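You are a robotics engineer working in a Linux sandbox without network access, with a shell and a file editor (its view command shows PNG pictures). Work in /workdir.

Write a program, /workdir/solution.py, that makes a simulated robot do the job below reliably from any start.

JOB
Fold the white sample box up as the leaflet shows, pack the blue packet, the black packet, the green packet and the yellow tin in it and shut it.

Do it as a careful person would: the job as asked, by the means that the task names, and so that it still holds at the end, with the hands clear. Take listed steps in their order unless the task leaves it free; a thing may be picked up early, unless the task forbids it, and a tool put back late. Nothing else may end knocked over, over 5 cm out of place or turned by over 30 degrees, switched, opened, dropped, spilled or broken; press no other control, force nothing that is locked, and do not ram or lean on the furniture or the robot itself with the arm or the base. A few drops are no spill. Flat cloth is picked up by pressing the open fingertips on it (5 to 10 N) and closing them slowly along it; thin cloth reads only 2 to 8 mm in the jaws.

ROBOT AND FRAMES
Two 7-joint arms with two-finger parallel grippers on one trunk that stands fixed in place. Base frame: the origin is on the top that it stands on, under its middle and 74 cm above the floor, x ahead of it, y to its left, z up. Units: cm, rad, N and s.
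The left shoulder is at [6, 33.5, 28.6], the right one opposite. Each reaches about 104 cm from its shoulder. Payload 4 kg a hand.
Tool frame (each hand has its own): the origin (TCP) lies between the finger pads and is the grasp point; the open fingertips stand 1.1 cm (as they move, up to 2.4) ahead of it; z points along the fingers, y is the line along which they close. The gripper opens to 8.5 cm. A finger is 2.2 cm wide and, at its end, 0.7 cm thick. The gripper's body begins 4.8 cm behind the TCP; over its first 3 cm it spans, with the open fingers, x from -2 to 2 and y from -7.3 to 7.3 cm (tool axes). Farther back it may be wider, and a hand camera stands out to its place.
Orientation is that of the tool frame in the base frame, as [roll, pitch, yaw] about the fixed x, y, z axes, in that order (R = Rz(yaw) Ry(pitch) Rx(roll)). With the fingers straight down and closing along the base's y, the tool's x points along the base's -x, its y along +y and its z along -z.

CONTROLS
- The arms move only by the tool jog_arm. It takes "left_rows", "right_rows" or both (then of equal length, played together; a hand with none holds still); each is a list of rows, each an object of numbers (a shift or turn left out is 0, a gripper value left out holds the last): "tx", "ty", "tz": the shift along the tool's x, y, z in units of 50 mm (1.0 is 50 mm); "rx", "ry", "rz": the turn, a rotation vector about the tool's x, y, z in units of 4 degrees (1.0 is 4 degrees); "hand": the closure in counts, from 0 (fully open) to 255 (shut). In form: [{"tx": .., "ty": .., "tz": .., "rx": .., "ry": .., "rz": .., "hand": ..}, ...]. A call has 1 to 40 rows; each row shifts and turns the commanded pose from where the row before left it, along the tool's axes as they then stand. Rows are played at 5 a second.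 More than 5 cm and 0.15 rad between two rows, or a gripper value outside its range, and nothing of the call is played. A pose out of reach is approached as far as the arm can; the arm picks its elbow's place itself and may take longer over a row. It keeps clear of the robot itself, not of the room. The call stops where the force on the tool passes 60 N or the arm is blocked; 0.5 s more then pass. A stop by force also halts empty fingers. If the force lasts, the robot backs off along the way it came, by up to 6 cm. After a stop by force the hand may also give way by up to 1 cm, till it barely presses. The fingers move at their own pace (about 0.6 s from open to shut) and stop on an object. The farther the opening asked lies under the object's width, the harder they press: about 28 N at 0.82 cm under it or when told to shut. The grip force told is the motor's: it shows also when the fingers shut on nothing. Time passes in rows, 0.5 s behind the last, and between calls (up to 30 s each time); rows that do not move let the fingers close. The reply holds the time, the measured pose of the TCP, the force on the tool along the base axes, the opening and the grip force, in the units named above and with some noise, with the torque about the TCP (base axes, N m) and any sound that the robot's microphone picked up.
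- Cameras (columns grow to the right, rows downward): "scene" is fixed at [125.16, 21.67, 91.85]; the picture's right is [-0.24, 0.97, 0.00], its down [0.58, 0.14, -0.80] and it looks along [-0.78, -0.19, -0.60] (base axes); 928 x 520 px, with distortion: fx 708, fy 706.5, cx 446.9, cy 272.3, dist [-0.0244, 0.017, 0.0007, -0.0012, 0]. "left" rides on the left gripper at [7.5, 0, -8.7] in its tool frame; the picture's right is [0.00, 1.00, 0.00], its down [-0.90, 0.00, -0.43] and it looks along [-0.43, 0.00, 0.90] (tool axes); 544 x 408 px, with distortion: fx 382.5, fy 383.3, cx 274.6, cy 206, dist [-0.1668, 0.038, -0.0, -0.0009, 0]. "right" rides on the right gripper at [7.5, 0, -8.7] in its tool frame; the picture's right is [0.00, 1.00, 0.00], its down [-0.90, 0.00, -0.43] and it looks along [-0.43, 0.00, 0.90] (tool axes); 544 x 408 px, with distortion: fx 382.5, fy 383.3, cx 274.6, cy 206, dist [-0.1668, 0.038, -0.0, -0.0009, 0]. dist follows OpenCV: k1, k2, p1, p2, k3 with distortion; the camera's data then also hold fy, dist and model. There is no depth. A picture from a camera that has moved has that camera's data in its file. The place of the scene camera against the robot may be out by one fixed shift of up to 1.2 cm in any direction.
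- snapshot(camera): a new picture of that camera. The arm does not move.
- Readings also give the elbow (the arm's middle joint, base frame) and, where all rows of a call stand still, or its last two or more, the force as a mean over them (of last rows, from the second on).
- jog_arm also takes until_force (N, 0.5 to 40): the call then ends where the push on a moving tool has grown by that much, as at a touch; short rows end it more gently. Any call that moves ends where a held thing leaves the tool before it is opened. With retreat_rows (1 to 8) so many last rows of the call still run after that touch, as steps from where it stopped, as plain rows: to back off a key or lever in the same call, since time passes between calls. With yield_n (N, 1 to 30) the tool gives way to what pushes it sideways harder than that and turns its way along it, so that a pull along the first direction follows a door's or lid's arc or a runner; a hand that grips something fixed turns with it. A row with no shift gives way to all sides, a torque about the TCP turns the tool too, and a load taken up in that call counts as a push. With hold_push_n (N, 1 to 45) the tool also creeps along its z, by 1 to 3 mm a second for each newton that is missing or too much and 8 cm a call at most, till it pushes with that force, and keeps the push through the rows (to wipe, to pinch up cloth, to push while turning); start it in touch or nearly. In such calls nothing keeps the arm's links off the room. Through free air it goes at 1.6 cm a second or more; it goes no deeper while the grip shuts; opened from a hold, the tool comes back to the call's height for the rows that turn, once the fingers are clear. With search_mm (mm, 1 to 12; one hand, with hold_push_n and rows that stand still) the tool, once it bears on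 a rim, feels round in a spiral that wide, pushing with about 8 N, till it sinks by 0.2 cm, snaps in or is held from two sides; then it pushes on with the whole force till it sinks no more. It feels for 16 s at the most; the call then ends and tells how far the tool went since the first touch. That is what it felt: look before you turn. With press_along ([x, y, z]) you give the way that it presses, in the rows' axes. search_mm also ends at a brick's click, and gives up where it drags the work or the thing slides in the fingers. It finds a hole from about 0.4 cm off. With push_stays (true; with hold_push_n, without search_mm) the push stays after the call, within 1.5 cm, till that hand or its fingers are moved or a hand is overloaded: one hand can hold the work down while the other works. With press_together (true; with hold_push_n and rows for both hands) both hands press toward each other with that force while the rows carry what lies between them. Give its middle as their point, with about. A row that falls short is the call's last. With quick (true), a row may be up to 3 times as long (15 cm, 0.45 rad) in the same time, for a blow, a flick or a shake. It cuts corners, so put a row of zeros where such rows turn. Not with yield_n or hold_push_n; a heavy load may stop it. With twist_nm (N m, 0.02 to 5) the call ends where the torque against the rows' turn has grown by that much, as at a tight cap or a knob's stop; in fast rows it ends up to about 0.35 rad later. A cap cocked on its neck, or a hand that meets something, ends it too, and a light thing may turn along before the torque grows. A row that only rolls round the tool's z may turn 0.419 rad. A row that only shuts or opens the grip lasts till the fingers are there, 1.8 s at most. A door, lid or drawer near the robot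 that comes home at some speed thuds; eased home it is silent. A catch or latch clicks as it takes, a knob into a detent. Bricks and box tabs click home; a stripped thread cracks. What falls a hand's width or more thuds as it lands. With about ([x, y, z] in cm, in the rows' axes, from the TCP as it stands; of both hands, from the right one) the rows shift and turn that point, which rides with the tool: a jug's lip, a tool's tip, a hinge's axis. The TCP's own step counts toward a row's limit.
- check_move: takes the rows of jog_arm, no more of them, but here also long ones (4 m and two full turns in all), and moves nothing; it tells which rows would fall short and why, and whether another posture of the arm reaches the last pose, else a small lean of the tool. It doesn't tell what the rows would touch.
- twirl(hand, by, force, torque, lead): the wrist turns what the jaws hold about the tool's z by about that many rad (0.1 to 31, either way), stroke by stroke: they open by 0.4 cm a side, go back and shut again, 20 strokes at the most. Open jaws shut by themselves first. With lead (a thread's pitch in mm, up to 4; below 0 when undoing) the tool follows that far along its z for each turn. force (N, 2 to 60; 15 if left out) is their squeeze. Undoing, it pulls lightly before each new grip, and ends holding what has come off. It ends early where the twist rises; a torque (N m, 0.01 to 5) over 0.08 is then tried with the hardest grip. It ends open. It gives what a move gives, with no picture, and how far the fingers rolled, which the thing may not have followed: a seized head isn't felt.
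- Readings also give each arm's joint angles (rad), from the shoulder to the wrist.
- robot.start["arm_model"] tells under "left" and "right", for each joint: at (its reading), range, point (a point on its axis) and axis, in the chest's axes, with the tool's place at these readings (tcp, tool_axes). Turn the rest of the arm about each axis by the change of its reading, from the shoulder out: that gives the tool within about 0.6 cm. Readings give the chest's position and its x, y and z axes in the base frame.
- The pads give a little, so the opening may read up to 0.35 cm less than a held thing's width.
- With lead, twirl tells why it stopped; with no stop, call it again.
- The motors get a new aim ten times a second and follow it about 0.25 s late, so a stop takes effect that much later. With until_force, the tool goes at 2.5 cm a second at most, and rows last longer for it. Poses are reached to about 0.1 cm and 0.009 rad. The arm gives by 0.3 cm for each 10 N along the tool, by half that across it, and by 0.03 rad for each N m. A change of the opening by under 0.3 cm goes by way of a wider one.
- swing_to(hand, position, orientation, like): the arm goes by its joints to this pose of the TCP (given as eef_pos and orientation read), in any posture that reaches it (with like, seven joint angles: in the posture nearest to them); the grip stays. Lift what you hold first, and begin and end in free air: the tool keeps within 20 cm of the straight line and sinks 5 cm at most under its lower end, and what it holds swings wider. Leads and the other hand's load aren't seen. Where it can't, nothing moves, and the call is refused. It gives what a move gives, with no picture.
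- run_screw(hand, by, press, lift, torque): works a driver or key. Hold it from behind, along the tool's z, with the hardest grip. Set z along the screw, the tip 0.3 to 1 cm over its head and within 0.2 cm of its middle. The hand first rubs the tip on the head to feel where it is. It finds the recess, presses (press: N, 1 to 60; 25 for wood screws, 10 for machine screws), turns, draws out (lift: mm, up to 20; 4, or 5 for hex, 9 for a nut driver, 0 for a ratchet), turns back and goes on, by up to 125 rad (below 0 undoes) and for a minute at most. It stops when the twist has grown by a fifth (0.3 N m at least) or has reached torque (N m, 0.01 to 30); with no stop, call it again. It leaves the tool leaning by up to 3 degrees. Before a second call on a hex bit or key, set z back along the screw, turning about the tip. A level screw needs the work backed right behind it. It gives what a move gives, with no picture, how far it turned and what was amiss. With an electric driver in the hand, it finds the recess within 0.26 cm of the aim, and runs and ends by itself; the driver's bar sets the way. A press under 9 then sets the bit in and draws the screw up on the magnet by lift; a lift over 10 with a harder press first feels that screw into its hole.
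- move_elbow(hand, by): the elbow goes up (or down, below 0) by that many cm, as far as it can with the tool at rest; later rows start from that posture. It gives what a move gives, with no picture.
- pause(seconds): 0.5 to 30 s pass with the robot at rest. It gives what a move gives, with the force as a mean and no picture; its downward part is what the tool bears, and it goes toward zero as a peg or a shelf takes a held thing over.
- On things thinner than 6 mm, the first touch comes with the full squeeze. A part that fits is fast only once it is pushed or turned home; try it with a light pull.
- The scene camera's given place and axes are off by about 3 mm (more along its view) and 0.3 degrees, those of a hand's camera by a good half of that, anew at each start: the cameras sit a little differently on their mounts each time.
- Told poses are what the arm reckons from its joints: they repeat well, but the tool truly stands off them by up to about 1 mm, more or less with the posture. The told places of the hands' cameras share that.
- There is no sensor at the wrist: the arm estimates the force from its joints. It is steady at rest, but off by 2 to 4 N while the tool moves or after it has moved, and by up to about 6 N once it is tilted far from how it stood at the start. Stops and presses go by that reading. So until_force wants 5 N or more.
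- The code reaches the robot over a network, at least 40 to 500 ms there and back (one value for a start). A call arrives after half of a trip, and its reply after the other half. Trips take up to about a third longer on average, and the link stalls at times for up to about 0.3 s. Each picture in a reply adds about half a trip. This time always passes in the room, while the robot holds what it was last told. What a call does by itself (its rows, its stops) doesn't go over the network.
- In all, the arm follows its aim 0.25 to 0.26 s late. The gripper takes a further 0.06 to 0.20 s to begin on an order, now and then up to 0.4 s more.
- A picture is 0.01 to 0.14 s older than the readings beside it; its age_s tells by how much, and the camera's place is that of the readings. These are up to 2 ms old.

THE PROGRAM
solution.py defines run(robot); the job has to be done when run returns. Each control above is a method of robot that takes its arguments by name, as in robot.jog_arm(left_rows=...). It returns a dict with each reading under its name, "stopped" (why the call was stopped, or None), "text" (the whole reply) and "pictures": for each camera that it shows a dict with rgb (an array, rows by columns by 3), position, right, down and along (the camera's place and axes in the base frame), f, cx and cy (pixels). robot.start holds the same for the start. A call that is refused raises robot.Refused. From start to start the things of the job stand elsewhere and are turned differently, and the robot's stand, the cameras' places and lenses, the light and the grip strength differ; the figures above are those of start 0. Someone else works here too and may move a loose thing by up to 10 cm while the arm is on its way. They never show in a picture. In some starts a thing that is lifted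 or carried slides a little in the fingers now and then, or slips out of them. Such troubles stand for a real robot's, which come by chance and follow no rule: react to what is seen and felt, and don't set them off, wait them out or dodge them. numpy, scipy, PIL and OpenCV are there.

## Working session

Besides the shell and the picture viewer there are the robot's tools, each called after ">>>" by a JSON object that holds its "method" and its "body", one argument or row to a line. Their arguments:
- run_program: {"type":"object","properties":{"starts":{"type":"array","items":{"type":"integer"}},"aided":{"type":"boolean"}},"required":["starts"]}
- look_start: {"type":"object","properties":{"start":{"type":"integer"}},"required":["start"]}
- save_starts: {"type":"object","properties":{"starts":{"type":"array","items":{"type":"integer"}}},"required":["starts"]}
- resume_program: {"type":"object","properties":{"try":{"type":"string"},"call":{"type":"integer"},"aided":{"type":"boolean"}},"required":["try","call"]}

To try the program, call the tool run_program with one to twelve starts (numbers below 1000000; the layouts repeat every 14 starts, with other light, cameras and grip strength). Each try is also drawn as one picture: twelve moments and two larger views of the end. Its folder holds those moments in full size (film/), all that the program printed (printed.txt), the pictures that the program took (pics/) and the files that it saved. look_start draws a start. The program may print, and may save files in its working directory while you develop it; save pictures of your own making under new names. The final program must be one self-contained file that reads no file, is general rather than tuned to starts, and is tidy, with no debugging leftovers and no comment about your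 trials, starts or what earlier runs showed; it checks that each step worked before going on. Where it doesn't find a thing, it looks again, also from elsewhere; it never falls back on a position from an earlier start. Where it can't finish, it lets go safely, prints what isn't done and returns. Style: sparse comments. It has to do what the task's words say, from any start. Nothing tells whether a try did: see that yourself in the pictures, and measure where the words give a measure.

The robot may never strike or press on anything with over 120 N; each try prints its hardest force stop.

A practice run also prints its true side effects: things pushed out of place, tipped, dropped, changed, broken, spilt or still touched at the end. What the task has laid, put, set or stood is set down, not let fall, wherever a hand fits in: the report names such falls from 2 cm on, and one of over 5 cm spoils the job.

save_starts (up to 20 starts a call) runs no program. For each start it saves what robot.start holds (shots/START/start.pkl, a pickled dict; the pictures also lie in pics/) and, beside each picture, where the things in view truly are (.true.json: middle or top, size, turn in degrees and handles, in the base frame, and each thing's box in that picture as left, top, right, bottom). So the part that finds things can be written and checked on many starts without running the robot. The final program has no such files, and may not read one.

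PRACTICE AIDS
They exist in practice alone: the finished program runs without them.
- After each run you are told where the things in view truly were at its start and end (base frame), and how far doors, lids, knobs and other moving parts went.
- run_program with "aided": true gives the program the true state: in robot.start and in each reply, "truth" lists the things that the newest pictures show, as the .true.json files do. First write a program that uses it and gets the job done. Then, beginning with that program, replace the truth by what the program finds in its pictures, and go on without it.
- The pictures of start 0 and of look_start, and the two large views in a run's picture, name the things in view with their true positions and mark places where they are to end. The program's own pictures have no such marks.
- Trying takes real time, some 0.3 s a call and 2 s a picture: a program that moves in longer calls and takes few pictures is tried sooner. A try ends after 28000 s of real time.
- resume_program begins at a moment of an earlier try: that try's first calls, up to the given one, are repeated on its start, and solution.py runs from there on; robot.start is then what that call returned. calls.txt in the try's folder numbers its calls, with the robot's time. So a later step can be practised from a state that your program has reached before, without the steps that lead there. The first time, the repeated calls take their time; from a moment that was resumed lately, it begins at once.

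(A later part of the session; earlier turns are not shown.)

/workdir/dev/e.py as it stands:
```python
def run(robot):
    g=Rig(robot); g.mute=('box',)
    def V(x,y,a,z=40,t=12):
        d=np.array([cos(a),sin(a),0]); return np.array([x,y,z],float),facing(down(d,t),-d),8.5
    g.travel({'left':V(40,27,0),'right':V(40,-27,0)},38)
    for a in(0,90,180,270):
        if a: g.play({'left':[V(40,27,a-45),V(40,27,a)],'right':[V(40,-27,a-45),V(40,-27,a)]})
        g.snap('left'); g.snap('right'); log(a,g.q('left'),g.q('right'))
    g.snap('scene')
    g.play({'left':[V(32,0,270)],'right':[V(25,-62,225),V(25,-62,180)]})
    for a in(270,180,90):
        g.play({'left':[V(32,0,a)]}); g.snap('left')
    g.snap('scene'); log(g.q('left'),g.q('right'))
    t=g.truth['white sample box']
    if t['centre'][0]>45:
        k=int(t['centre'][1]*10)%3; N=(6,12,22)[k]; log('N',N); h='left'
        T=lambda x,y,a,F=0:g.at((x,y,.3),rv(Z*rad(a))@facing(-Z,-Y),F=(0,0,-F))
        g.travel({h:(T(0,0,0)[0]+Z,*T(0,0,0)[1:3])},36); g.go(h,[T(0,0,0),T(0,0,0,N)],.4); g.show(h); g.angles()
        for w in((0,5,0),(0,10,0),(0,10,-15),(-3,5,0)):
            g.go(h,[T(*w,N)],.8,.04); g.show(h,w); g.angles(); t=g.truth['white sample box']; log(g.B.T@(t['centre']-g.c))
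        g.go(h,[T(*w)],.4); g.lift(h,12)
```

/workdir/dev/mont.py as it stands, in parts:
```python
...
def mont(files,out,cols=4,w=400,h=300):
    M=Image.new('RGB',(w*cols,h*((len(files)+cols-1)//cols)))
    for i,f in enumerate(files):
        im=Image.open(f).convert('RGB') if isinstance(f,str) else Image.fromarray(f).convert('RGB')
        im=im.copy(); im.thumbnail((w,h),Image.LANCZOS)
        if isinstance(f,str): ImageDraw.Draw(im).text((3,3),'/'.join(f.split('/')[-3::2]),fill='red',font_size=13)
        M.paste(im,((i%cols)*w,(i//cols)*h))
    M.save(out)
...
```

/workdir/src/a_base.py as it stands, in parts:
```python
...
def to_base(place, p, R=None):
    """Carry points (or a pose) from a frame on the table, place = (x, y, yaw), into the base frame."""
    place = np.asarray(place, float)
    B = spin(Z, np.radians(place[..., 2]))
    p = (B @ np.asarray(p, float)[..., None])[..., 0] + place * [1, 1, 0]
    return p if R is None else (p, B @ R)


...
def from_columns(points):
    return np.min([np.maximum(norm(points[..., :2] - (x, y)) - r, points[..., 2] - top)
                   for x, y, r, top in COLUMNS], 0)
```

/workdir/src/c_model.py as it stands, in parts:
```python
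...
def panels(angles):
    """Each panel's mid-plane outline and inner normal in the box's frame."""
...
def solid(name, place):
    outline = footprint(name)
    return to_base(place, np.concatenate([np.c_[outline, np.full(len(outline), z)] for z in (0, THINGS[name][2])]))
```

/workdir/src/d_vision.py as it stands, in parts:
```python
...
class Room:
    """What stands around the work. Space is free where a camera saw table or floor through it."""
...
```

```bash
cd /workdir; cat src/e_steps.py; cat src/dbg.py src/e.py
```

```text
# ---------------------------------------------------------------- the folds, in the box's frame

def tip(point, R, gap=OPEN, edge=0., grip=None, push=(0, 0, 0)):
    """The pose that puts the fingertips' middle, plus edge, at point."""
    return np.asarray(point, float) - edge - R[:, 2] * tip_ahead(gap), R, gap if grip is None else grip, np.array(push)


def nudge(point, toward, lean=0, gap=OPEN, push=(0, 0, 0)):
    """Both fingertips side by side, their leading edge at point, the camera trailing."""
    R = facing(down(toward, lean), -toward)
    return tip(point, R, gap, -1.1 * R[:, 0], push=push)


def raised(pose, by):
    return (pose[0] + by * Z, *pose[1:3])


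def centres_of(poses):
    return np.array([p + hand_balls(gap) @ R.T for p, R, gap, *_ in poses])


def key_poses(poses):
    """The first pose and the few others that differ most, in their order."""
    shapes = centres_of(poses)[:, [0, 7, HAND_BALLS - 1]]
    chosen = [0]
    while True:
        away = norm(shapes[:, None] - shapes[chosen]).max(-1).min(-1)
        if away.max() < 4.5 or len(chosen) == 7:
            return [poses[i] for i in sorted(chosen)]
        chosen.append(away.argmax())


class Way:
    """One hand's part in a step: named stretches of poses, begun from a hover above the first."""

    def __init__(self, drawback=0., hover=7., **stretches):
        self.stretches, self.drawback = stretches, drawback
        self.poses = [pose for stretch in stretches.values() for pose in stretch]
        self.hover = raised(self.poses[0], hover)
        self.keys = key_poses([self.hover] + self.poses)
        self.centres = centres_of(self.poses)
        self.helpers = [None]

    def __getitem__(self, name):
        return self.stretches[name]

    def from_points(self, points):
        return (norm(self.centres[:, :, None] - points) - RADII[:HAND_BALLS, None]).min(initial=9)

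    def low(self):
        """Points that outline where the hand comes down to the height of the things."""
        radii = np.broadcast_to(RADII[:HAND_BALLS], self.centres.shape[:2])
        low = self.centres[..., 2] - radii < 2.2
        return np.concatenate([self.centres[low] + radii[low][:, None] * d for d in (X, -X, Y, -Y)])


def holders(work, spots, away, standing, force):
    """Ways for the other hand to press the blank down, clear of the working hand and the standing walls."""
    walls = box_points(standing, 1)
    walls, found, hand = walls[walls[:, 2] > 1], [], slice(HAND_BALLS)
    for lean, turn, side in itertools.product((0, 20, 35), (0, 45, -45, 90, -90), (1, -1)):
        back = spin(Z, np.radians(turn)) @ away
        R = facing(down(-back, lean), side * back)
        for rank, spot in enumerate(spots):
            touch = tip((*spot, CARD + 1.1 * sin(lean)), R, 0)
            way = Way(lean / 60 + rank * .2, press=[raised(touch, .8), touch, (*touch[:3], -force * Z)])
            way.foot = spot
            if (way.from_points(walls) > .1 and (lean or side > 0)
                    and apart(work.centres, way.centres[1], hand, hand).min() > 1.2):
                found.append(way)
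                break
    return sorted(found, key=lambda way: way.drawback)


class Step:
    """goal: the hinge angles that it leaves; least: what they have to measure; feet: points that need the table."""
    feet, least, focus = (), 0, (0, 0)

    def sweep(self, angles):
        before = box_points(angles)
        moved = [box_points({**angles, **{k: a * u + angles.get(k, 0) * (1 - u) for k, a in self.goal.items()}})
                 for u in (.5, 1)]
        points = np.concatenate([before] + moved)
        return points[np.unique(np.round(points / 2), axis=0, return_index=True)[1]]


class Crease(Step):
    """Lifts a flat panel by the friction on its edge, gets under it and overbends it, as it springs back."""

    def __init__(self, hinge, point, length, over, dwell, rest, least, spots, standing, gap=OPEN):
        self.name, self.goal, self.least, self.dwell = hinge, {hinge: rest}, least, dwell
        self.out = out = PANELS[hinge][1]
        self.feet, self.focus = [(*point, -.5)], (0, 0 if point[1] < 10 else 17)
        self.radial = radial = lambda a: out * cos(a) + Z * sin(a)
        along = lambda a: Z * cos(a) - out * sin(a)

        def at(u, z, lean=0, push=(0, 0, 0)):
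            return nudge((*point, z) + u * out, -out, lean, gap, push)

        def arc(a, r):
            return r * cos(a) + .15 * sin(a), .15 + r * sin(a) - .15 * cos(a)

        self.lifted = 30 if over else 52
        ways = dict(
            catch=[at(length + .9, 1), at(length + .8, 0, 0, -2 * Z), at(length, 0, 0, -2 * Z),
                   at(length, 0, 0, -13 * out - 2 * Z)],
            lift=[at(*arc(a, length), 0, -13 * radial(a) + 3 * along(a)) for a in (0, 4, 15, 30, 42, 52)
                  if a <= self.lifted],
            back=[at(*arc(self.lifted / 2.3, length)), at(length + .7, .9 if over else 1.5)])
        if over:
            ways['under'] = [at(length + .5, 0), at(length, 0, 0, -8 * out)] + [
                at(length * cos(a), length * (sin(a) - sin(8)), 0, -8 * radial(a) + 3 * along(a)) for a in (25, 42)]
            ways['over'] = [at(length * cos(60), .6 * length, 8, -4 * out), at(*arc(90, .7 * length), 12, -5 * out)] + [
                at(*arc(a, .72 * length), np.clip(165 - a, 0, 12), 7 * along(a)) for a in np.linspace(105, over, 5)]
            ways['leave'] = [at(*arc(a, .75 * length), 12) for a in (145, 120) if a < over] + [
                at(*arc(90, .8 * length), 12), at(2, .9 * length, 12), at(3, 8, 12)]
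        work = Way(**ways)
        work.helpers = holders(work, spots, -out, standing, 32)
        self.works = [work]

    def perform(self, act, way):
        act.hold()
        for _ in range(3):
            act.work(way['catch'][1:], .4)
            act.settle_on(way['catch'][-1], self.out)
            act.work(way['lift'], .35)
            caught = act.bears(way['lift'][-1], -self.radial(self.lifted)) > .4
            act.work(way['back'], .6)
            if caught:
                break
        if 'over' not in way.stretches:
            return need(caught, 'the edge slipped off the fingers')
        act.work(way['under'], .45)
        act.work(way['over'], .6)
        act.rig.wait(self.dwell)
        act.work(way['leave'], 1.2)


class Ear(Step):
    """Turns an ear in between the fingers, one outside it and one backing the side wall."""
    least = 68

    def __init__(self, s, t):
        self.name = ('ear', s, t)
        self.goal = {self.name: 86}

        def at(a, flip, z=1.3, u=.55, v=-.6):
            ear, inward = t * Y * cos(a) - s * X * sin(a), -t * Y * sin(a) - s * X * cos(a)
            corner = np.array([s * (8.65 + u + 1.1 * cos(a) + .35 * sin(a)), t * (7.33 + v), z])
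            return tip(corner + ear * 1.65, facing(-Z, -flip * inward), 2.6)

        self.works = [Way(hover=6, near=[at(0, f, u=3), at(0, f, u=1.5)],
                          turn=[at(a, f) for a in range(0, 91, 15)] + [at(90, f, v=-3.3)],
                          leave=[at(90, f, v=0), at(90, f, v=2.5), at(90, f, 7, v=2.8)]) for f in SIGNS]

    def perform(self, act, way):
        act.work(way['near'], 2)
        act.work(way['turn'], .6)
        act.rig.wait(1.5)
        act.work(way['leave'], 1.2)


class Front(Step):
    """Pulls the front wall up, rolls the inner wall over the ears and presses its tabs into the floor."""
    name, goal, feet = 'front', {'front': 90, 'top': 88, 'inner': 92}, [(0, -7, 1.5)]

    def __init__(self):
        self.works = [self.way(flip) for flip in SIGNS]
        for work in self.works:
            work.helpers = holders(work, [(0, 2.5), (0, 4)], Y, WALLS, 30)

    @staticmethod
    def way(flip):
        def at(u, z, lean, gap, finger=0, grip=None):
            R = facing(down(Y, lean), flip * X)
            outward = R[:, 1] * np.sign(-R[1, 1])
            return tip((0, -7.66 - u, z), R, gap, finger * outward * gap / 2, grip)

        def pinch(a, lean, grip=0):
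            return at(5.12 * cos(a) + .25 + 2.45 * sin(lean), .15 + 5.12 * sin(a) + 2.45 * cos(lean), lean, 0, 0, grip)

        def close(u, z, lean, grip=None):
            return at(u, z, lean, (.15 - u) / cos(lean), -1, grip)

        def bear(lean, z, grip, y=0, push=0):
            R = facing(down(flip * X, lean), flip * X)
            return np.array([0, -7.16 + y, z]), R, grip, -push * Z

        return Way(
            hover=5,
            scoop=[at(11.8, 4, 25, 4.5, 1), at(11.6, .45, 25, 4.5, 1), at(10.3, .5, 25, 4.5, 1), at(8.6, 1.7, 25, 4.5, 1)]
            + [pinch(0, 25)] * 4,
            pull=[pinch(a, 25 - a / 3) for a in (15, 30, 45, 60, 75, 92)],
            free=[pinch(75, 10), pinch(55, 25)] + [pinch(55, 25, 4.3)] * 3 + [at(9, 13, 22, 4.3), at(10.5, 12, 22, 4.3, -1)],
            roll=[at(u, z, 22, 4.3, -1) for u, z in ((8.5, 7.3), (5, 8), (2.5, 8.7), (0, 8.8), (-2, 8.1), (-3.2, 6.7))]
            + [close(-3.6, 5.7, 22)],
            tuck=[close(-3.4, 4.6, 22), close(-2.6, 3.6, 12), close(-1.6, 3.2, 3)] + [close(-1.6, 3.2, 3, 0)] * 3,
            lean=[bear(0, 5.6, 0, -.17)] + [bear(0, 5.6, 1.3)] * 2 + [bear(45, 4.5, 1.3)],
            press=[bear(45, 2.9, 1.3), bear(45, 2.9, 1.3, 0, 22)] + [bear(45, 2.9, 0, 0, 22)] * 3
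            + [bear(45, 2.9, 0, y, 44) for y in (0, -.5, .5, 0)],
            ease=[bear(45, 2.9, 1.3, 0, 20)] * 2 + [bear(45, 3.4, 1.3)],
            leave=[bear(45, 3.4, 3)] * 2 + [bear(45, 5, 3.5), bear(45, 10, 3.5)])

    def perform(self, act, way):
        act.hold()
        if act.angles.get('front', 0) < 25:
            act.work(way['scoop'][1:2], 1.5)
            act.work(way['scoop'][2:], .5)
            need(act.rig.gap(act.worker) > .12, 'the inner wall is not between the fingers')
            act.work(way['pull'], .6)
            act.rig.wait(2)
            act.work(way['free'], 1.2)
        act.rig.heard = ''
        act.hold()
        act.work(way['roll'][:1], 2)
        act.work(way['roll'][1:], .6)
        act.work(way['tuck'], .4)
        act.work(way['lean'], .6)
        for _ in range(3):
            act.work(way['press'], .2)
            act.work(way['ease'], .4)
            if act.rig.heard.count('click') >= 2:
                break
        act.work(way['leave'], 1)
        need(act.rig.heard.count('click') >= 2, 'the tabs did not click home')


class Lid(Step):
    """Raises the back wall, tips the lid over its hinge, tucks the flap in and presses the lid level."""
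    name, goal, least = 'lid', {'back': 90, 'lid': 90, 'flap': 90}, 84
    feet = [(x, y, .5) for x in (-8.6, 8.6) for y in (-7.6, 7.6)]

    def __init__(self):
        def rear(y, z, lean=30, push=(0, 0, 0)):
            return nudge((0, y, z), -Y, lean, push=push)

        def fore(y, z, lean=0, push=(0, 0, 0)):
            return nudge((0, y, z), Y, lean, push=push)

        def swing(a):
            end = [7.66, .15] + 5.11 * polar(.7 * a) + 14.27 * polar(a)
            return rear(*(end + (1.3 + a / 80) * polar(a + 68) + .15 * polar(a - 22)), 10)

        def on_lid(a, s):
            return [7.66, 5.26] + s * polar(90 + a) + .15 * polar(a)

        def on_flap(short, a):
            return [7.66, 5.26] + 14.27 * polar(180 - short) + 2.2 * polar(180 - short + a) + .15 * polar(90 - short + a)

        work = Way(
            loosen=[rear(30.8, 1.2, 10), rear(28.6, 1.2, 10)] + [swing(a) for a in (0, 5, 12, 22, 35, 50, 65, 80)],
            back=[swing(a) for a in (65, 50, 35, 25, 15)] + [rear(31, 7, 20)],
            up=[rear(*p) for p in ((29, 4.5), (23.5, 4.5), (20.5, 10.3), (16, 14), (12.8, 14.3), (10, 11.5), (7.9, 8.6))],
            wait=[rear(9.5, 8.4)],
            start=[rear(*on_lid(a, 3.5), push=-3 * Y) for a in (5, 20)],
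            tip=[rear(*on_lid(a, 3.5), push=-3 * Y) for a in (35, 45)] + [rear(*on_lid(60, 3.2), push=-3 * Y - 3 * Z)],
            pin=[rear(*on_lid(60, 1), push=-3 * Y - f * Z) for f in (10, 22)],
            leave=[rear(*on_lid(60, 1)), rear(9, 9)])
        pinches = [tip((0, -7.33, 2.6), facing(-Z, flip * X), 1, grip=3.5) for flip in SIGNS]
        work.helpers = [Way(
            pinch=[pinch] + [(*pinch[:2], .45)] * 3,
            let_go=[pinch] * 3 + [raised(pinch, 5), (pinch[0] + 5 * Z - 6 * Y, *pinch[1:3]), fore(-13, 7)],
            stop=[fore(-12, 2), fore(-7.85, 2)],
            duck=[fore(-7.85, 2.5, 30)],
            reach=[fore(-12, 4, 30), fore(-12, 14, 15), fore(*on_flap(30, 59) + [-.7, 1.3], 15)],
            tuck=[fore(*on_flap(*pair), 15) for pair in ((30, 59), (26, 80), (22, 100), (17, 105), (12, 102))],
            over=[fore(-8, 7, 15), fore(-8, 11, 10), fore(-3, 11, 5)],
            press=[fore(-3, 7), fore(-3, 5.3, 0, -3 * Z)],
            leave=[fore(-3, 6.2), fore(-3, 10)]) for pinch in pinches]
        self.works = [work]

    def sweep(self, angles):
        return np.concatenate([box_points({**angles, 'back': a, 'lid': b}) for a, b in ((0, 0), (40, 10), (90, 0))])

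    def perform(self, act, way):
        other = act.other
        act.help(other['pinch'])
        act.work(way['loosen'][1:2], .7)
        act.work(way['loosen'][2:], 1.2)
        act.rig.wait(2)
        act.work(way['back'], 1.2)
        act.work(way['up'], 1.2)
        act.rig.wait(2)
        act.work(way['wait'])
        act.help(other['let_go'], 3)
        act.help(other['stop'], 1.2)
        act.work(way['start'], .6)
        act.help(other['duck'], .6)
        act.work(way['tip'], .6)
        act.work(way['pin'], .4)
        act.help(other['reach'], 2)
        act.help(other['tuck'], .4)
        act.help(other['over'], 1.2)
        act.help(other['press'], .5)
        act.rig.wait(3)
        act.work(way['leave'], .5)
        act.help(other['leave'][:1], .3)
        act.help(other['leave'][1:], 2)


def grasps(name, awkward):
    """Poses that hold a thing by its width, in its own frame, and their drawbacks."""
    width, found = THINGS[name][1], []
    rolls = range(0, 360, 45 if 'tin' in name and awkward else 180)
    for cant, lean, roll in itertools.product((0, 14, -14) if awkward else (0,), (0, 15, -15, 30, -30), rolls):
        R = spin(Z, np.radians(roll)) @ spin(X, np.radians(cant)) @ spin(Y, np.radians(lean)) @ facing(-Z, X)
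        height = .5 + 1.1 * abs(sin(lean)) * .8 + (width / 2 + .5) * abs(sin(cant))
        found.append((tip((0, 0, height), R, width, grip=width + 2.5), abs(lean) / 30 + abs(cant) / 7))
    return sorted(found, key=lambda grasp: grasp[1])


class Pack(Step):
    """Only tells the planner that a hand has to reach a thing's slot."""
    goal, feet = {}, [(0, 0, 4)]

    def __init__(self, name):
        self.name = name
        self.works = [Way(drawback, put=[(*to_base((*SLOTS[name], 90), *pose[:2]), THINGS[name][1] + .8)])
                      for pose, drawback in grasps(name, False) if drawback < .6]


WALLS = {**{('side', s): 80 for s in SIGNS}, **{('ear', s, t): 86 for s in SIGNS for t in SIGNS}}


def all_steps():
    """Groups in their order; within a group any order will do."""
    tray = {**WALLS, **Front.goal}
    wings = {('wing', s): 92 for s in SIGNS}
    return [
        [Crease(('side', s), (8.65 * s, 0), 5.1, 138, 6, 80, 70, [(-3 * s, 0), (-5 * s, 0)], {('side', -s): 80})
         for s in SIGNS],
        [Ear(s, t) for s in SIGNS for t in SIGNS],
        [Crease('inner', (0, -13.1), 5.53, 0, 0, 25, 0, [(0, -1), (0, 2.5)], WALLS)],
        [Front()],
        [Crease(('wing', s), (8.19 * s, 21.3), 4.22, 166, 2, 92, 84, [(-3 * s, 20), (-4.8 * s, 20)],
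                {**tray, ('wing', -s): 92}, 4.5) for s in SIGNS]
        + [Crease('flap', (0, 27.04), 4.2, 112, 2, 59, 45, [(0, 18), (0, 16)], {**tray, **wings})],
        [Pack(name) for name in THINGS],
        [Lid()]]



# ======== development only
import pickle, time, os, traceback
np.set_printoptions(precision=2, suppress=True, linewidth=170)
TRUTH = {}
NCALL = [0]
def log(*a):
    with open('log.txt', 'a') as f: print(*a, file=f)
_call = Rig.call
def call(self, control, **kw):
    NCALL[0] += 1
    r = _call(self, control, **kw)
    if r.get('truth') and r.get('pictures'):
        self.fresh = {t['name'].replace('white sample box ', ''): t for t in r['truth']}; TRUTH.update(self.fresh)
    extra = [l for l in r['text'].split('\n') if l and not l.startswith(('left_', 'right_', 'clock', 'chest', 'left joints allow', 'right joints allow', 'taken', 'stops so far'))]
    if extra: log('   >>', NCALL[0], control, ' | '.join(extra).split('; the commanded')[0])
    return r
Rig.call = call
def run(robot):
    g=Rig(robot); pics=[]
    def V(h,x,y,a):
        s=SIDE[h]; return np.array([x,y*s,40.]),facing(-Z,np.array([cos(a),s*sin(a),0])),OPEN
    L=[(30,22,-150),(42,14,-90),(56,36,0),(36,46,80),(46,10,30)]
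    for k in range(5):
        g.travel({'left':V('left',*L[k]),'right':V('right',*L[(k+3)%5])},40)
        for h in HANDS:
            p=g.picture(h); p['cam']=h; p['bodies']={a:g.body(a) for a in HANDS}; pics.append(p)
            log(k,h,g.reading['clock'],g.joints(h),posture(h,*g.pose(h)),g.body(h)[16]-g.reading[h+'_elbow'])
        if k in(1,3):
            p=g.picture('scene'); p['cam']='scene'; p['bodies']={a:g.body(a) for a in HANDS}; pics.append(p)
    t=TRUTH['inside']; c=np.array(t['top'])*[1,1,0]+5*np.array([-sin(t['yaw']),cos(t['yaw']),0])
    for h in HANDS:
        for a in(-70,70):
            v=c-SHOULDER[h]; az=np.degrees(np.arctan2(v[1],v[0]))+a; x=np.r_[polar(az),0]; R=facing(-Z,x); p=within_reach(h,c+3*x+34*Z,R)
            if joint_margin(posture(h,p,R))<1 or from_columns(p)<14: continue
            g.travel({h:(p,R)},34)
            p=g.picture(h); p['cam']=h; p['bodies']={a:g.body(a) for a in HANDS}; pics.append(p)
            log(a,h,g.reading['clock'],g.joints(h),posture(h,*g.pose(h)),g.body(h)[16]-g.reading[h+'_elbow'])
    h='left'; p,R=ready(h); q=posture(h,p,R)
    g.travel({a:ready(a) for a in HANDS},38); log(g.reading['clock'],g.joints(h))
    g.call('swing_to',hand=h,position=p.tolist(),orientation=Rotation.from_matrix(R).as_euler('xyz').tolist(),like=(q*JOINT_SIGNS[h]).tolist()); log(g.reading['clock'],g.joints(h),q)
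    pickle.dump((pics,TRUTH),open('survey.pkl','wb'))
```

```bash
cd /workdir; cat dev/lib2.py dev/steps.py; cat dev/t.py dev/t2.py dev/data.py dev/last.sh dev/mont.py; ls /tmp/*.pkl
```

```text
import numpy as np, cv2, time, pickle, json, glob
from scipy.spatial.transform import Rotation as Rot
np.set_printoptions(precision=2,suppress=True,linewidth=160)
X,Y,Z=np.eye(3)
rad=np.radians
sin=lambda a:np.sin(rad(a)); cos=lambda a:np.cos(rad(a))
fl=lambda v:[float(x) for x in v]
def log(*a):
    with open('log.txt','a') as f: print(*a,file=f)
def unit(v):
    v=np.asarray(v,float); return v/np.linalg.norm(v)
def frame(z,y):
    z=unit(z); y=np.asarray(y,float); y=unit(y-z*(y@z)); return np.stack([np.cross(y,z),y,z],1)
def facing(z,x):
    return frame(z,np.cross(z,x))
def rv(v): return cv2.Rodrigues(np.asarray(v,float))[0]
def logm(R): return Rot.from_matrix(R).as_rotvec()
def tipz(gap): return np.sqrt(5.7**2-(gap/2-.55)**2)-3.29
def cnt(gap): return float(np.clip(255*(1-gap/8.5),0,255))
class Kin:
    def __init__(s,start,h):
        m=start['arm_model'][h]; C=np.array(start['chest axes']).T; o=np.array(start['chest position'])
        s.at=np.array(m['at']); s.lim=np.array(m['range']); s.pt=np.array(m['point'])@C.T+o
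        s.ax=np.array([unit(a) for a in m['axis']])@C.T; s.tcp=C@m['tcp']+o
        s.R0=Rot.from_matrix(C@np.array(m['tool_axes']).T).as_matrix()
    def fk(s,q):
        R=np.eye(3); t=np.zeros(3); P=[];A=[]
        for i in range(7):
            P.append(R@s.pt[i]+t); A.append(R@s.ax[i])
            Q=rv(s.ax[i]*(q[i]-s.at[i])); t=t+R@(s.pt[i]-Q@s.pt[i]); R=R@Q
        return R@s.tcp+t,R@s.R0,np.array(P),np.array(A)
    def ik(s,p,R,q,n=8):
        q=np.array(q,float)
        for k in range(n):
            a,Q,P,A=s.fk(q); e=np.r_[(p-a)/30,logm(R@Q.T)]
            J=np.vstack([np.cross(A,a-P).T/30,A.T]); d=J.T@np.linalg.solve(J@J.T+1e-3*np.eye(6),e)
            q=q+d*min(1,.5/(np.abs(d).max()+1e-9))
        return q
class Rig:
    def __init__(s,robot):
        s.mute=(); s.robot=robot; s.truth={}; s.r=None; s.calls=0; s.take(robot.start)
        if s.r is None: s.take(robot.pause(seconds=.5))
        if not s.truth: s.snap('scene')
        s.cmd={h:s.pose(h) for h in('left','right')}
        st=robot.start if 'arm_model' in robot.start else pickle.load(open('/workdir/shots/7/start.pkl','rb'))
        s.kin={h:Kin(st,h) for h in('left','right')}; s.box()
    def take(s,r):
        s.calls+=1
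        s.r=r if 'left_eef_pos' in r else s.r
        if r.get('truth') and r.get('pictures'): s.fresh={t['name'].replace('white sample box ',''):t for t in r['truth']}; s.truth.update(s.fresh)
        s.extra=[l for l in r['text'].split('\n') if not l.startswith(('left_','right_','clock','chest','left joints allow','right joints allow','taken'))]
        if s.extra and s.calls>1: log('   >>',' | '.join(s.extra).split('; the commanded')[0])
        return r
    def pose(s,h):
        return np.array(s.r[h+'_eef_pos'],float),Rot.from_euler('xyz',s.r[h+'_orientation']).as_matrix()
    def q(s,h): return np.array(s.r[h+'_joint angles'])
    def force(s,h): return np.array(s.r.get(h+'_mean force',s.r[h+'_force']))
    def sync(s,h): s.cmd[h]=s.pose(h)
    def play(s,ways,step=4,turn=.14,**kw):
        """ways: {hand:[(p,R,gap)]} in the base frame"""
        ways={h:[(w[0]+s.give(h)@w[3],*w[1:3]) if len(w)>3 else w for w in way] for h,way in ways.items()}
        rows={h:[] for h in ways}; cur={h:s.cmd[h] for h in ways}
        for k in range(max(map(len,ways.values()))):
            tg={h:w[min(k,len(w)-1)] for h,w in ways.items()}; n=1
            for h,w in tg.items():
                n=max(n,int(np.ceil(max(np.linalg.norm(w[0]-cur[h][0])/step,np.linalg.norm(logm(cur[h][1].T@w[1]))/turn))))
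            for h,w in tg.items():
                p,R=cur[h]; v=logm(R.T@w[1])/n; d=(w[0]-p)/n
                for i in range(n):
                    row=dict(zip(('tx','ty','tz','rx','ry','rz'),fl(R.T@d/5)+fl(v/rad(4))))
                    if len(w)>2 and w[2] is not None: row['hand']=cnt(w[2])
                    rows[h].append(row); R=R@rv(v)
                cur[h]=w[:2]
        for i in range(0,len(rows[h]),40):
            r=s.take(s.robot.jog_arm(**{h+'_rows':x[i:i+40] for h,x in rows.items()},**kw))
            if r['stopped']:
                for h in ways: s.sync(h)
                if 'left the tool' in r['stopped'] and all(len(w)<=2 for w in ways.values()): return s.play({h:w[-1:] for h,w in ways.items()},step,turn,**kw)
                return r
        for h in ways:
            s.cmd[h]=cur[h]
            if np.linalg.norm(cur[h][0]-s.pose(h)[0])>3: log('   SHORT',h,cur[h][0]-s.pose(h)[0]); s.sync(h)
        return r
    def go(s,h,way,step=4,turn=.14,**kw): return s.play({h:way},step,turn,**kw)
    def route(s,h,tg,high):
        p0,R0=s.cmd[h]; p1,R1=tg[:2]; best=None
        sw=np.cross(R0[:,2],R1[:,2]); sw=sw*np.arccos(np.clip(R0[:,2]@R1[:,2],-1,1))/(np.linalg.norm(sw)+1e-9)
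        tw=logm((rv(sw)@R0).T@R1)[2]
        a=np.r_[p0[:2],max(p0[2],high)]; b=np.r_[p1[:2],max(p1[2],high)]
        for t in(tw,tw-2*np.pi*np.sign(tw)):
            way=[(a+(b-a)*u,rv(sw*u)@R0@rv(Z*t*u)) for u in np.linspace(0,1,5)]; q=s.q(h)
            for w in way: q=s.kin[h].ik(*w,q)
            if best is None or abs(q[6])<best[0]: best=abs(q[6]),way
        if best[0]>3: log('   j7',best[0])
        g=tg[2] if len(tg)>2 else None
        return best[1][:1]+[(*w,g) for w in best[1][1:]]+[tg]
    def travel(s,tgs,high=12): return s.play({h:s.route(h,t,high) for h,t in tgs.items()})
    def wait(s,t): return s.take(s.robot.pause(seconds=t))
    def snap(s,c): return s.take(s.robot.snapshot(camera=c))
    def box(s):
        t=s.truth['inside']; s.B=rv([0,0,rad(t['yaw'])]); s.c=np.array(t['top'])*[1,1,0]-s.B@[0,.17,0]
    def W(s,*p): return s.c+s.B@np.array(p,float)
    def V(s,*p): return s.B@np.array(p,float)
    def give(s,h):
        a,Q,P,A=s.kin[h].fk(s.q(h)); J=np.cross(A,a-P).T
        return J/np.array([900]*4+[420]*3)@J.T/100
    def at(s,pt,R,gap=8.5,off=(0,0,0),cmd=None,F=(0,0,0)):
        """pose that puts the fingertip point (+off, box axes) at pt; R in box axes"""
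        return s.W(*(np.array(pt,float)-off-R[:,2]*tipz(gap))),s.B@R,gap if cmd is None else cmd,s.V(*F)
    def angles(s,cam='scene',tag=''):
        s.snap(cam); t=s.fresh.get('white sample box',{})
        log('   ANG',tag,' '.join('%s=%.0f'%(''.join(w[0] for w in k.split())+('ng' if 'wing' in k else ''),v['now']) for k,v in sorted(s.fresh.items()) if 'now' in v and abs(v['now'])>1 and not any(w in k for w in s.mute)),'|',t.get('centre'),t.get('yaw'),t.get('tilt'))
    def show(s,h,tag=''):
        p,R=s.pose(h); log(tag,h[0],'t',s.r['clock'],'p',s.B.T@(p-s.c),'err',s.B.T@(s.cmd[h][0]-p),'F',np.round(s.B.T@s.force(h)),'gap',s.r[h+'_finger_gap'])
    def hold(s,h,tg,F=30):
        s.go(h,[(tg[0]+.5*Z,*tg[1:3])]); s.go(h,[tg[:3],(*tg[:3],-F*Z)],.4)
    def lift(s,h,z=9):
        p,R=s.pose(h); s.go(h,[(p,R),(np.r_[p[:2],max(z,p[2])],R)],3)
def down(d,t):
    """fingers' direction when the tool leans back from push direction d by t degrees"""
    return np.array(d,float)*sin(t)-Z*cos(t)
def fold(g,h,o,out,L,end,dwell,N=11,xs=1,gap=8.5):
    o=np.array(o,float)
    def P(u,z,t=0,F=(0,0,0)):
        R=facing(down(-out,t),out*xs); return g.at(o+u*out+z*Z,R,gap,off=-1.1*xs*R[:,0],F=F)
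    rad_=lambda a:out*cos(a)+Z*sin(a); tan_=lambda a:Z*cos(a)-out*sin(a)
    arc=lambda a,r:(r*cos(a)+.15*sin(a),.15+r*sin(a)-.15*cos(a))
    def show(tag): g.show(h,tag); g.angles()
    yield P(L+.8,1)
    g.go(h,[P(L+.7,0,0,-2*Z),P(L,0,0,-2*Z),P(L,0,0,-N*out-2*Z)],.4); show('pre')
    g.go(h,[P(*arc(a,L),0,-N*rad_(a)+3*tan_(a)) for a in(4,15,30)],.35); show('up')
    g.go(h,[P(*arc(12,L)),P(L+.5,.6),P(L+.5,0)],.6); show('rest')
    c=lambda a:(L*cos(a),L*(sin(a)-sin(8)))
    g.go(h,[P(L,0,0,-8*out)]+[P(*c(a),0,-8*rad_(a)+3*tan_(a)) for a in(25,42)],.45); show('40')
    g.go(h,[P(L*cos(60),.6*L,8,-4*out),P(*arc(90,.7*L),12,-5*out)],.6); show('90')
    g.go(h,[P(*arc(a,.72*L),np.clip(165-a,0,12),7*tan_(a)) for a in np.linspace(105,end,5)],.6); g.wait(dwell); show('over')
    g.go(h,[P(*arc(a,.75*L),12) for a in(145,120) if a<end]+[P(*arc(90,.8*L),12),P(2,.9*L,12),P(2.5,8,12)],1.2); show('done')
    yield
def sides(g,hands):
    for sg in(-1,1):
        w,h=hands[sg],hands[-sg]
        f=fold(g,w,(sg*8.65,0,0),sg*X,5.1,138,6); H=g.at((-sg*5,0,.3),facing(-Z,-sg*X))
        g.travel({w:next(f),h:(H[0]+Z,*H[1:])},8); g.hold(h,H,32); g.show(h,'hold'); next(f); g.lift(h); g.box()
def ear(g,h,sx,sy,gap=2.6,v1=-3.3):
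    def P(a,xs,z=1.3,u=.55,v=-.6):
        e=sy*Y*cos(a)-sx*X*sin(a); d=-sy*Y*sin(a)-sx*X*cos(a); R=facing(-Z,-d*xs)
        return g.at(np.array([sx*(8.65+u+1.1*cos(a)+.35*sin(a)),sy*(7.33+v),z])+e*(gap+.7)/2,R,gap)
    def j7(xs):
        q=g.kin[h].ik(*P(45,xs)[:2],g.q(h),15); return abs((q[6]+np.pi)%(2*np.pi)-np.pi)
    xs=min((1,-1),key=j7)
    g.travel({h:P(0,xs,7,3)},7)
    g.go(h,[P(0,xs,u=3),P(0,xs,u=1.5)],2)
    g.go(h,[P(a,xs) for a in np.linspace(0,45,4)],.6,.1); g.angles(tag='45')
    g.go(h,[P(a,xs) for a in np.linspace(60,90,3)],.6,.1); g.angles(tag='90')
    g.go(h,[P(90,xs,v=v1)],.6); g.wait(1.5); g.show(h); g.angles(tag='over')
    g.go(h,[P(90,xs,v=0),P(90,xs,v=2.5),P(90,xs,7,v=2.8)],1.2); g.angles(tag='rest')
def front_up(g,h):
    out=-Y; o=np.array([0,-7.66,0]); L=5.53; N=11; m=5.44
    def P(u,z,t=0,F=(0,0,0)):
        R=facing(down(-out,t),out); return g.at(o+u*out+z*Z,R,off=-1.1*R[:,0],F=F)
    rad_=lambda a:out*cos(a)+Z*sin(a); tan_=lambda a:Z*cos(a)-out*sin(a)
    arc=lambda a,r:(m+r*cos(a)+.15*sin(a),.15+r*sin(a)-.15*cos(a))
    def show(tag): g.show(h,tag); g.angles()
    yield P(m+L+.8,1)
    g.go(h,[P(m+L+.7,0,0,-2*Z),P(m+L,0,0,-2*Z),P(m+L,0,0,-N*out-2*Z)],.4); show('pre')
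    g.go(h,[P(*arc(a,L),0,-N*rad_(a)+2*tan_(a)) for a in(4,15,28,42,52)],.35); show('52')
    g.go(h,[P(*arc(25,L)),P(m+L+.5,1.5),P(m+L+1,5)],1); show('rest')
    yield
def pull_up(g,h,ys=1):
    out=-Y; o=np.array([0,-7.66,0])
    def P(u,z,t,gap,k=1,cmd=None):
        R=frame(down(-out,t),out*ys)
        return g.at(o+u*out+z*Z,R,gap,off=k*R[:,1]*ys*gap/2,cmd=cmd)
    def show(tag): g.show(h,tag); g.angles()
    g.travel({h:P(11.8,4,25,4.5)},8)
    g.go(h,[P(11.6,.45,25,4.5)],1.5)
    g.go(h,[P(10.3,.5,25,4.5),P(8.6,1.7,25,4.5)],.5); show('ramp')
    def Q(a,t,gap=0,cmd=None): return P(5.12*cos(a)+.25+2.45*sin(t),.15+5.12*sin(a)+2.45*cos(t),t,gap,0,cmd)
    g.go(h,[Q(0,25)]*4,.5); show('pinch')
    g.go(h,[Q(a,25-a*.33) for a in(15,30,45)],.6); show('45')
    g.go(h,[Q(a,25-a*.33) for a in(60,75,92)],.6); g.wait(2); show('90')
    g.go(h,[Q(75,10),Q(55,25)],.8); g.go(h,[Q(55,25,0,4.3)]*3); g.go(h,[P(9,13,22,4.3,0)],2); show('free')
def roll(g,h,ys=1):
    out=-Y; o=np.array([0,-7.66,0])
    def P(u,z,t,gap=None,cmd=None,F=(0,0,0)):
        gap=gap or (.15-u)/cos(t); R=frame(down(-out,t),out*ys)
        return g.at(o+u*out+z*Z,R,gap,off=-R[:,1]*ys*gap/2,cmd=cmd,F=F)
    def show(tag): g.show(h,tag); g.angles()
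    g.travel({h:P(8.5,7.3,22,4.3)},12)
    g.go(h,[P(5,8,22,4.3),P(2.5,8.7,22,4.3),P(0,8.8,22,4.3),P(-2,8.1,22,4.3),P(-3.2,6.7,22,4.3),P(-3.6,5.7,22)],.6)
    for w in(P(-3.4,4.6,22),P(-2.6,3.6,12),P(-1.6,3.2,3)):
        g.go(h,[w],.4); show('roll')
    g.go(h,[P(-1.6,3.2,3,cmd=0)]*3,.6); show('pinch')
    def S(t,z,gap,x=0):
        R=frame(-Z,out*ys); R=frame(-Z*cos(t)+R[:,0]*sin(t),out*ys)
        return g.W(x,-7.66+max(gap,.95)/2-.15,z),g.B@R,gap
    g.go(h,[S(0,5.6,0),S(0,5.6,1.3),S(0,5.6,1.3),S(45,4.5,1.3)],.6); show('lean')
    for z in (3.4,2.9,2.4,2):
        g.go(h,[S(45,z,1.3)],.2); show('press')
    for gap in (1,1.3,.9,1.3):
        g.go(h,[S(45,z,gap)]*3,.2); show('gap')
    g.go(h,[S(45,z,3)]*3,.2); show('open')
    g.go(h,[S(45,5,4)],.6); g.lift(h,12); show('end'); g.snap(h)

def lidflaps(g,w,h):
    for sg in(-1,1):
        f=fold(g,w,(sg*8.19,21.3,0),sg*X,4.22,166,2,9,gap=4.5); H=g.at((-sg*4.5,20,.3),facing(down(sg*X,10),-sg*X),4.5)
        g.travel({h:(H[0]+Z,*H[1:]),w:next(f)},9); g.hold(h,H,30); g.show(h,'hold'); next(f); g.lift(h); g.box(); log('call',g.calls-1)
        if sg<0: g.travel({h:g.at((0,-5,12),facing(-Z,-Y),4.5),w:g.at((5,28,12),facing(-Z,Y),4.5)})
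    f=fold(g,w,(0,27.04,0),Y,4.2,112,2,9); H=g.at((0,18,.3),facing(down(Y,20),-Y),0)
    g.travel({h:(H[0]+Z,*H[1:]),w:next(f)},9); g.hold(h,H,30); g.show(h,'hold'); next(f); g.lift(h); g.box(); log('call',g.calls-1)
def pack(g,h):
    spots={'blue packet':(-3.2,-2.4,3.6),'yellow tin':(-2.7,4.3,4.8),'green packet':(3.1,-3.3,4),'black packet':(3.4,3.4,3)}
    for k,(x,y,w) in spots.items():
        t=g.truth[k]; a=t['yaw'] if 'packet' in k else 90; d=np.array([cos(a),sin(a),0]); pass
        R0=g.B@facing(-Z,-Y); d*=np.sign(d@R0[:,0]); R=facing(-Z,d); p=np.array(t['centre'])*[1,1,0]+(.5+tipz(w))*Z
        g.travel({h:(p+3*Z,R,w+2.5)},13); g.go(h,[(p,R)],1.5); g.go(h,[(p,R,w-1)]*4)
        T=g.at((x,y,.82),facing(-Z,-Y),w)
        g.travel({h:(T[0]+6*Z,T[1])},9.6); g.go(h,[(T[0]+Z,T[1])],1.5); g.go(h,[T[:2]],.4)
        g.go(h,[(*T[:2],w+.7)]*3); g.lift(h,12); g.snap(h)
    g.box(); log('call',g.calls-1)
    for k in spots: log(k,g.B.T@(g.truth[k]['centre']-g.c))

e2=lambda a:np.array([cos(a),sin(a)])
def lid_up(g,w,h):
    def P(y,z,t=0):
        R=facing(down(-Y,t),Y); return g.at((0,y,z),R,off=-1.1*R[:,0])
    def show(tag): g.show(w,tag); g.angles()
    H=g.at((0,-7.33,2.6),facing(-Z,-X),1,cmd=4)
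    g.travel({h:(H[0]+4*Z,*H[1:]),w:P(30.5,1.2,10)},10); g.go(h,[H],1.5); g.go(h,[(*H[:2],0)]*4); g.show(h,'pinch')
    A=lambda a:P(*([7.66,.15]+5.11*e2(.7*a)+14.27*e2(a)+(1.3+a/80)*e2(a+68)+.15*e2(a-22)),10)
    g.go(w,[P(28.6,1.2,10)],.7)
    g.go(w,[A(a) for a in(0,5,12,22,35,50,65,80)],1.2); g.wait(2); show(80)
    g.go(w,[A(a) for a in(65,50,35,25,15)],1.2); g.go(w,[P(31,7,20)],1.2); show('rest')
    for way in([P(29,4.5,30),P(23.5,4.5,30)],[P(20.5,10.3,30)],[P(16,14,30),P(12.8,14.3,30)],[P(10,11.5,30)],[P(7.9,8.6,30)]):
        g.go(w,way,1.2); show('up')
    g.wait(2); g.go(w,[P(9.5,8.4,30)],1); g.go(h,[(*H[:2],3)]*3); show('let go'); g.lift(h,10); log('call',g.calls-1)
def shut(g,w,h):
    def P(y,z,t=30,F=(0,0,0)):
        R=facing(down(-Y,t),Y); return g.at((0,y,z),R,off=-1.1*R[:,0],F=F)
    def Q(y,z,t=0,F=(0,0,0)):
        R=facing(down(Y,t),-Y); return g.at((0,y,z),R,off=-1.1*R[:,0],F=F)
    def show(tag,k=w): g.show(k,tag); g.angles()
    L=lambda th,s:[7.66,5.26]+s*e2(90+th)+.15*e2(th)
    g.travel({h:Q(-12,7)},9); g.go(h,[Q(-12,2),Q(-7.85,2)],1); show('stop',h)
    g.go(w,[P(*L(a,3.5),F=-3*Y) for a in(5,20)],.6); show(20)
    g.go(h,[Q(-7.85,2.5,30)],.6)
    g.go(w,[P(*L(a,3.5),F=-3*Y) for a in(35,45)],.6); show(45)
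    g.go(w,[P(*L(60,3.2),F=-3*Y-3*Z)],.6); show(60)
    g.go(w,[P(*L(60,1),F=-3*Y-10*Z),P(*L(60,1),F=-3*Y-22*Z)],.4); show('hold'); log('call',g.calls-1)
    C=lambda f,p,d=2.2:[7.66,5.26]+14.27*e2(180-f)+d*e2(180-f+p)+.15*e2(90-f+p)
    g.go(h,[Q(-12,4,30),Q(-12,14,15),Q(*C(30,59)+[-.7,1.3],15)],2)
    for f,p in((30,59),(26,80),(22,100),(17,105),(12,102)):
        g.go(h,[Q(*C(f,p),15)],.4); show('tuck',h)
    g.go(h,[Q(-8,7,15),Q(-8,11,10),Q(-3,11,10)],1.2); show('free',h)
    g.go(w,[P(*L(60,1)),P(9,9)],1); show('off'); log('call',g.calls-1)
    g.go(h,[Q(-3,5.8,0),Q(-3,5.4,0,-8*Z)],.5); show('down',h); g.lift(h,12); g.lift(w,14); g.wait(3); show('end')
for f in 'a_base c_model d_vision'.split(): exec(open(f'../src/{f}.py').read())
from data import *
from mont import mont
import time,sys
np.set_printoptions(precision=2,suppress=True,linewidth=170)
ims=[]
for s,pics,T in surveys():
    t0=time.time()
    views=[View(p['cam'],p,p['bodies']) for p in pics]
    W={c:guess_white([v for v in views if v.camera==c]) for c in('scene','left','right')}
    for v in views: v.balance(*W[v.camera])
    place=find_blank(views); W0=W
    W={c:measure_white([v for v in views if v.camera==c],place,*W[c]) for c in W}
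    for v in views: v.balance(*W[v.camera])
    place=fit_box(views,place,{},step=.4)[0]; b=np.array(BOX[s%14]); m=box_match(views,place,{}); t1=time.time()
    e=to_local(b,place*[1,1,0])
    print(s,*[W[c][0]-W0[c][0] for c in W],[int(W[c][1]) for c in W],'err',e[:2],'%.1f'%wrap(place[2]-b[2]),np.array(m),'%.1fs'%(t1-t0))
    box=(place,{}); blank=on_grid([to_base(place,mid) for mid,_ in panels({}).values()])
    room=Room(views,place,{}); t2=time.time(); found={}; out=[]
    for k in THINGS:
        p,q=find_thing(views,k,box,room.roomy); found[k]=p; out.append('%s %s %.0f q%.2f'%(k[:5],p[:2]-T[k]['centre'][:2],(p[2]-T[k]['yaw']+90)%180-90 if 'tin' not in k else 0,q))
    print('    ',*out,'%.1f %.1f'%(t2-t1,time.time()-t2))
    room=Room(views,place,found)
    H=(room.solid*(room.LEVELS+2)).max(-1)
    im=np.where(room.top[...,None],[200,170,140],[60,120,40]).astype(np.uint8); im[blank]=255
    im[H>0]=cv2.applyColorMap((H*8).astype(np.uint8),cv2.COLORMAP_JET)[...,::-1][H>0]; im[from_columns(GROUND)<0]=0
    im[on_grid([solid(k,p) for k,p in found.items()])]=(255,0,255)
    im=cv2.resize(im[::-1,::-1],None,fx=3,fy=3,interpolation=0); cv2.putText(im,str(s),(5,25),0,.9,(255,255,0),2); ims.append(im)
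    pickle.dump((room.__dict__,place,found),open(f'/tmp/room{s%14}.pkl','wb'))
mont(ims,'v.png',3,540,390)
for f in 'a_base c_model d_vision e_steps'.split(): exec(open(f'../src/{f}.py').read())
import time
np.set_printoptions(precision=2,suppress=True,linewidth=170)
t=time.time(); G=all_steps(); print(time.time()-t); hand=slice(13)
for g in G:
    for s in g:
        print(s.name,[(len(w.keys),len(w.helpers)) for w in s.works])
        w=s.works[0]
        if w.helpers[0] is not None and hasattr(w.helpers[0],'foot'): print('   ',[(h.foot,int(np.degrees(np.arccos(-h.poses[0][1][2,2]))+.5),int(np.degrees(np.arctan2(*h.poses[0][1][1::-1,0])))) for h in w.helpers])
def cl(w,pose): return apart(w.centres,centres_of([pose])[0],hand,hand).min()
print('side',cl(G[0][1].works[0],tip((-5,0,.3),facing(-Z,-X))))
print('wing',cl(G[4][1].works[0],tip((-4.5,20,.3),facing(down(X,10),-X),4.5)))
print('flap',cl(G[4][2].works[0],tip((0,18,.3),facing(down(Y,20),-Y),0)))
print('front',cl(G[3][0].works[0],tip((0,2.5,.3),facing(down(-Y,20),Y),0)))
L=G[6][0].works[0]; print('lid',apart(centres_of(L['pin']),centres_of(L.helpers[0]['press'])[1],hand,hand).min())
print(len(box_points({})),box_middle({}),box_middle({**WALLS,**Front.goal}))
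import pickle,glob,numpy as np,json
from util import *
BOX={0:(17.6,-13.6,115),1:(17,-4.1,-160),2:(53.2,14.3,-175),3:(52.5,17,176),4:(23.4,-28.4,43),5:(13.4,-16.3,33),6:(51.4,2.6,-157),7:(52.2,13.5,177),8:(23.9,.4,161),9:(50.6,11.6,160),10:(12.2,-15.3,145),11:(19.9,-7.7,-161),12:(10.7,-12.7,142),13:(47.9,13.3,-173)}
def surveys():
    for f in sorted(glob.glob('/workdir/runs/031_start*/survey.pkl')):
        s=int(f.split('start')[1].split('/')[0]); pics,T=pickle.load(open(f,'rb')); yield s,pics,T
cd /workdir/runs; date; n=$(ls -d */ | tail -1 | cut -c1-3); for d in ${n}_*/; do echo "== $d"; cat $d/log.txt | cut -c1-${1:-220}; done
import sys,glob,numpy as np
from PIL import Image,ImageDraw
def mont(files,out,cols=4,w=400,h=300):
    M=Image.new('RGB',(w*cols,h*((len(files)+cols-1)//cols)))
    for i,f in enumerate(files):
        im=Image.open(f).convert('RGB') if isinstance(f,str) else Image.fromarray(f).convert('RGB')
        im=im.copy(); im.thumbnail((w,h),Image.LANCZOS)
        if isinstance(f,str): ImageDraw.Draw(im).text((3,3),'/'.join(f.split('/')[-3::2]),fill='red',font_size=13)
        M.paste(im,((i%cols)*w,(i//cols)*h))
    M.save(out)
if __name__=='__main__':
    mont(sys.argv[4:],'/workdir/dev/v.png',*map(int,sys.argv[1:4]))
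/tmp/room0.pkl
/tmp/room1.pkl
/tmp/room10.pkl
/tmp/room11.pkl
/tmp/room12.pkl
/tmp/room13.pkl
/tmp/room2.pkl
/tmp/room4.pkl
/tmp/room6.pkl
/tmp/room8.pkl
/tmp/room9.pkl
```

View /workdir/start0/pics/000_scene.png

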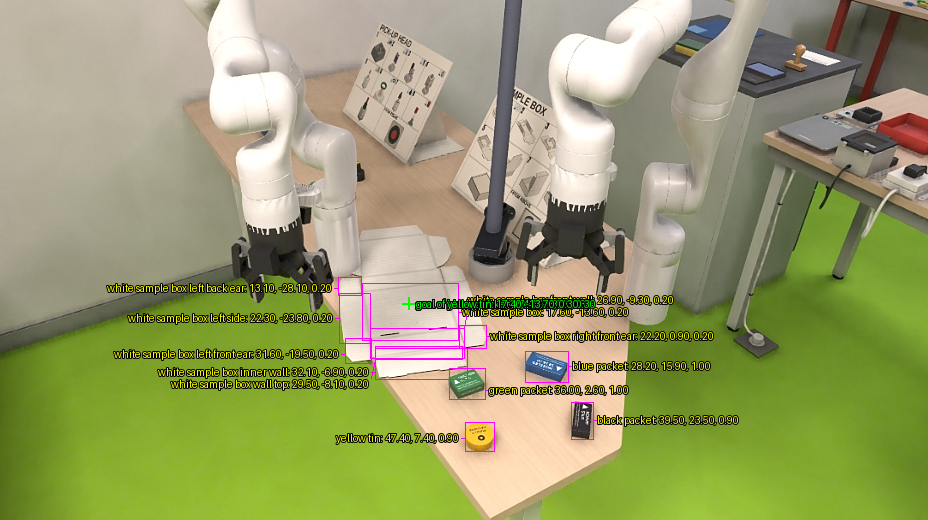

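```bash
cd /workdir/dev; cat > off.py <<'EOF'
for f in 'a_base b_rig c_model d_vision e_steps'.split(): exec(open(f'/workdir/src/{f}.py').read())
import pickle,time,sys
from mont import mont
np.set_printoptions(precision=2,suppress=True,linewidth=170)
def load(l):
    d,place,found=pickle.load(open(f'/tmp/room{l}.pkl','rb')); room=Room.__new__(Room); room.__dict__.update(d); return room,place,found
def draw(room,boxes=(),things={},label='',k=4,dots=()):
    H=(room.solid*(room.LEVELS+2)).max(-1)
    im=np.where(room.top[...,None],[200,170,140],[60,120,40]).astype(np.uint8)
    im[H>0]=cv2.applyColorMap((H*8).astype(np.uint8),cv2.COLORMAP_JET)[...,::-1][H>0]; im[from_columns(GROUND)<0]=0
    im=cv2.resize(im,None,fx=k,fy=k,interpolation=0)
    px=lambda p:np.round((p[...,:2]-GRID_ORIGIN+.5)[...,::-1]*k).astype(np.int32)
    for n,p in things.items(): cv2.fillConvexPoly(im,cv2.convexHull(px(solid(n,p))),{'bl':(0,0,0) if 'ack ' in n else (0,0,255),'gr':(0,200,0),'ye':(255,255,0)}[n[:2]])
    cols=[(255,255,255),(255,0,255),(255,0,0),(0,255,255),(255,128,0),(0,0,128),(128,0,0),(0,80,0)]
    for i,(place,ang) in enumerate(boxes):
        for mid,_ in panels(ang).values(): cv2.polylines(im,[px(to_base(place,mid))],True,cols[i%8],1)
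    for d in dots: cv2.circle(im,tuple(int(c) for c in px(np.array(d))),3,(255,0,0),-1)
    im=np.ascontiguousarray(im[::-1,::-1][20*k:,20*k:-20*k]); cv2.putText(im,str(label),(5,25),0,.9,(255,255,0),2); return im
EOF
cat > t3.py <<'EOF'
exec(open('off.py').read())
ims=[]
for l in (0,1,2,4,6,8,9,10,11,12,13):
    room,place,found=load(l); ims.append(draw(room,[(place,{})],found,l))
mont(ims,'v.png',3,560,440)
EOF
python3 t3.py
```

```text
(no output)
```

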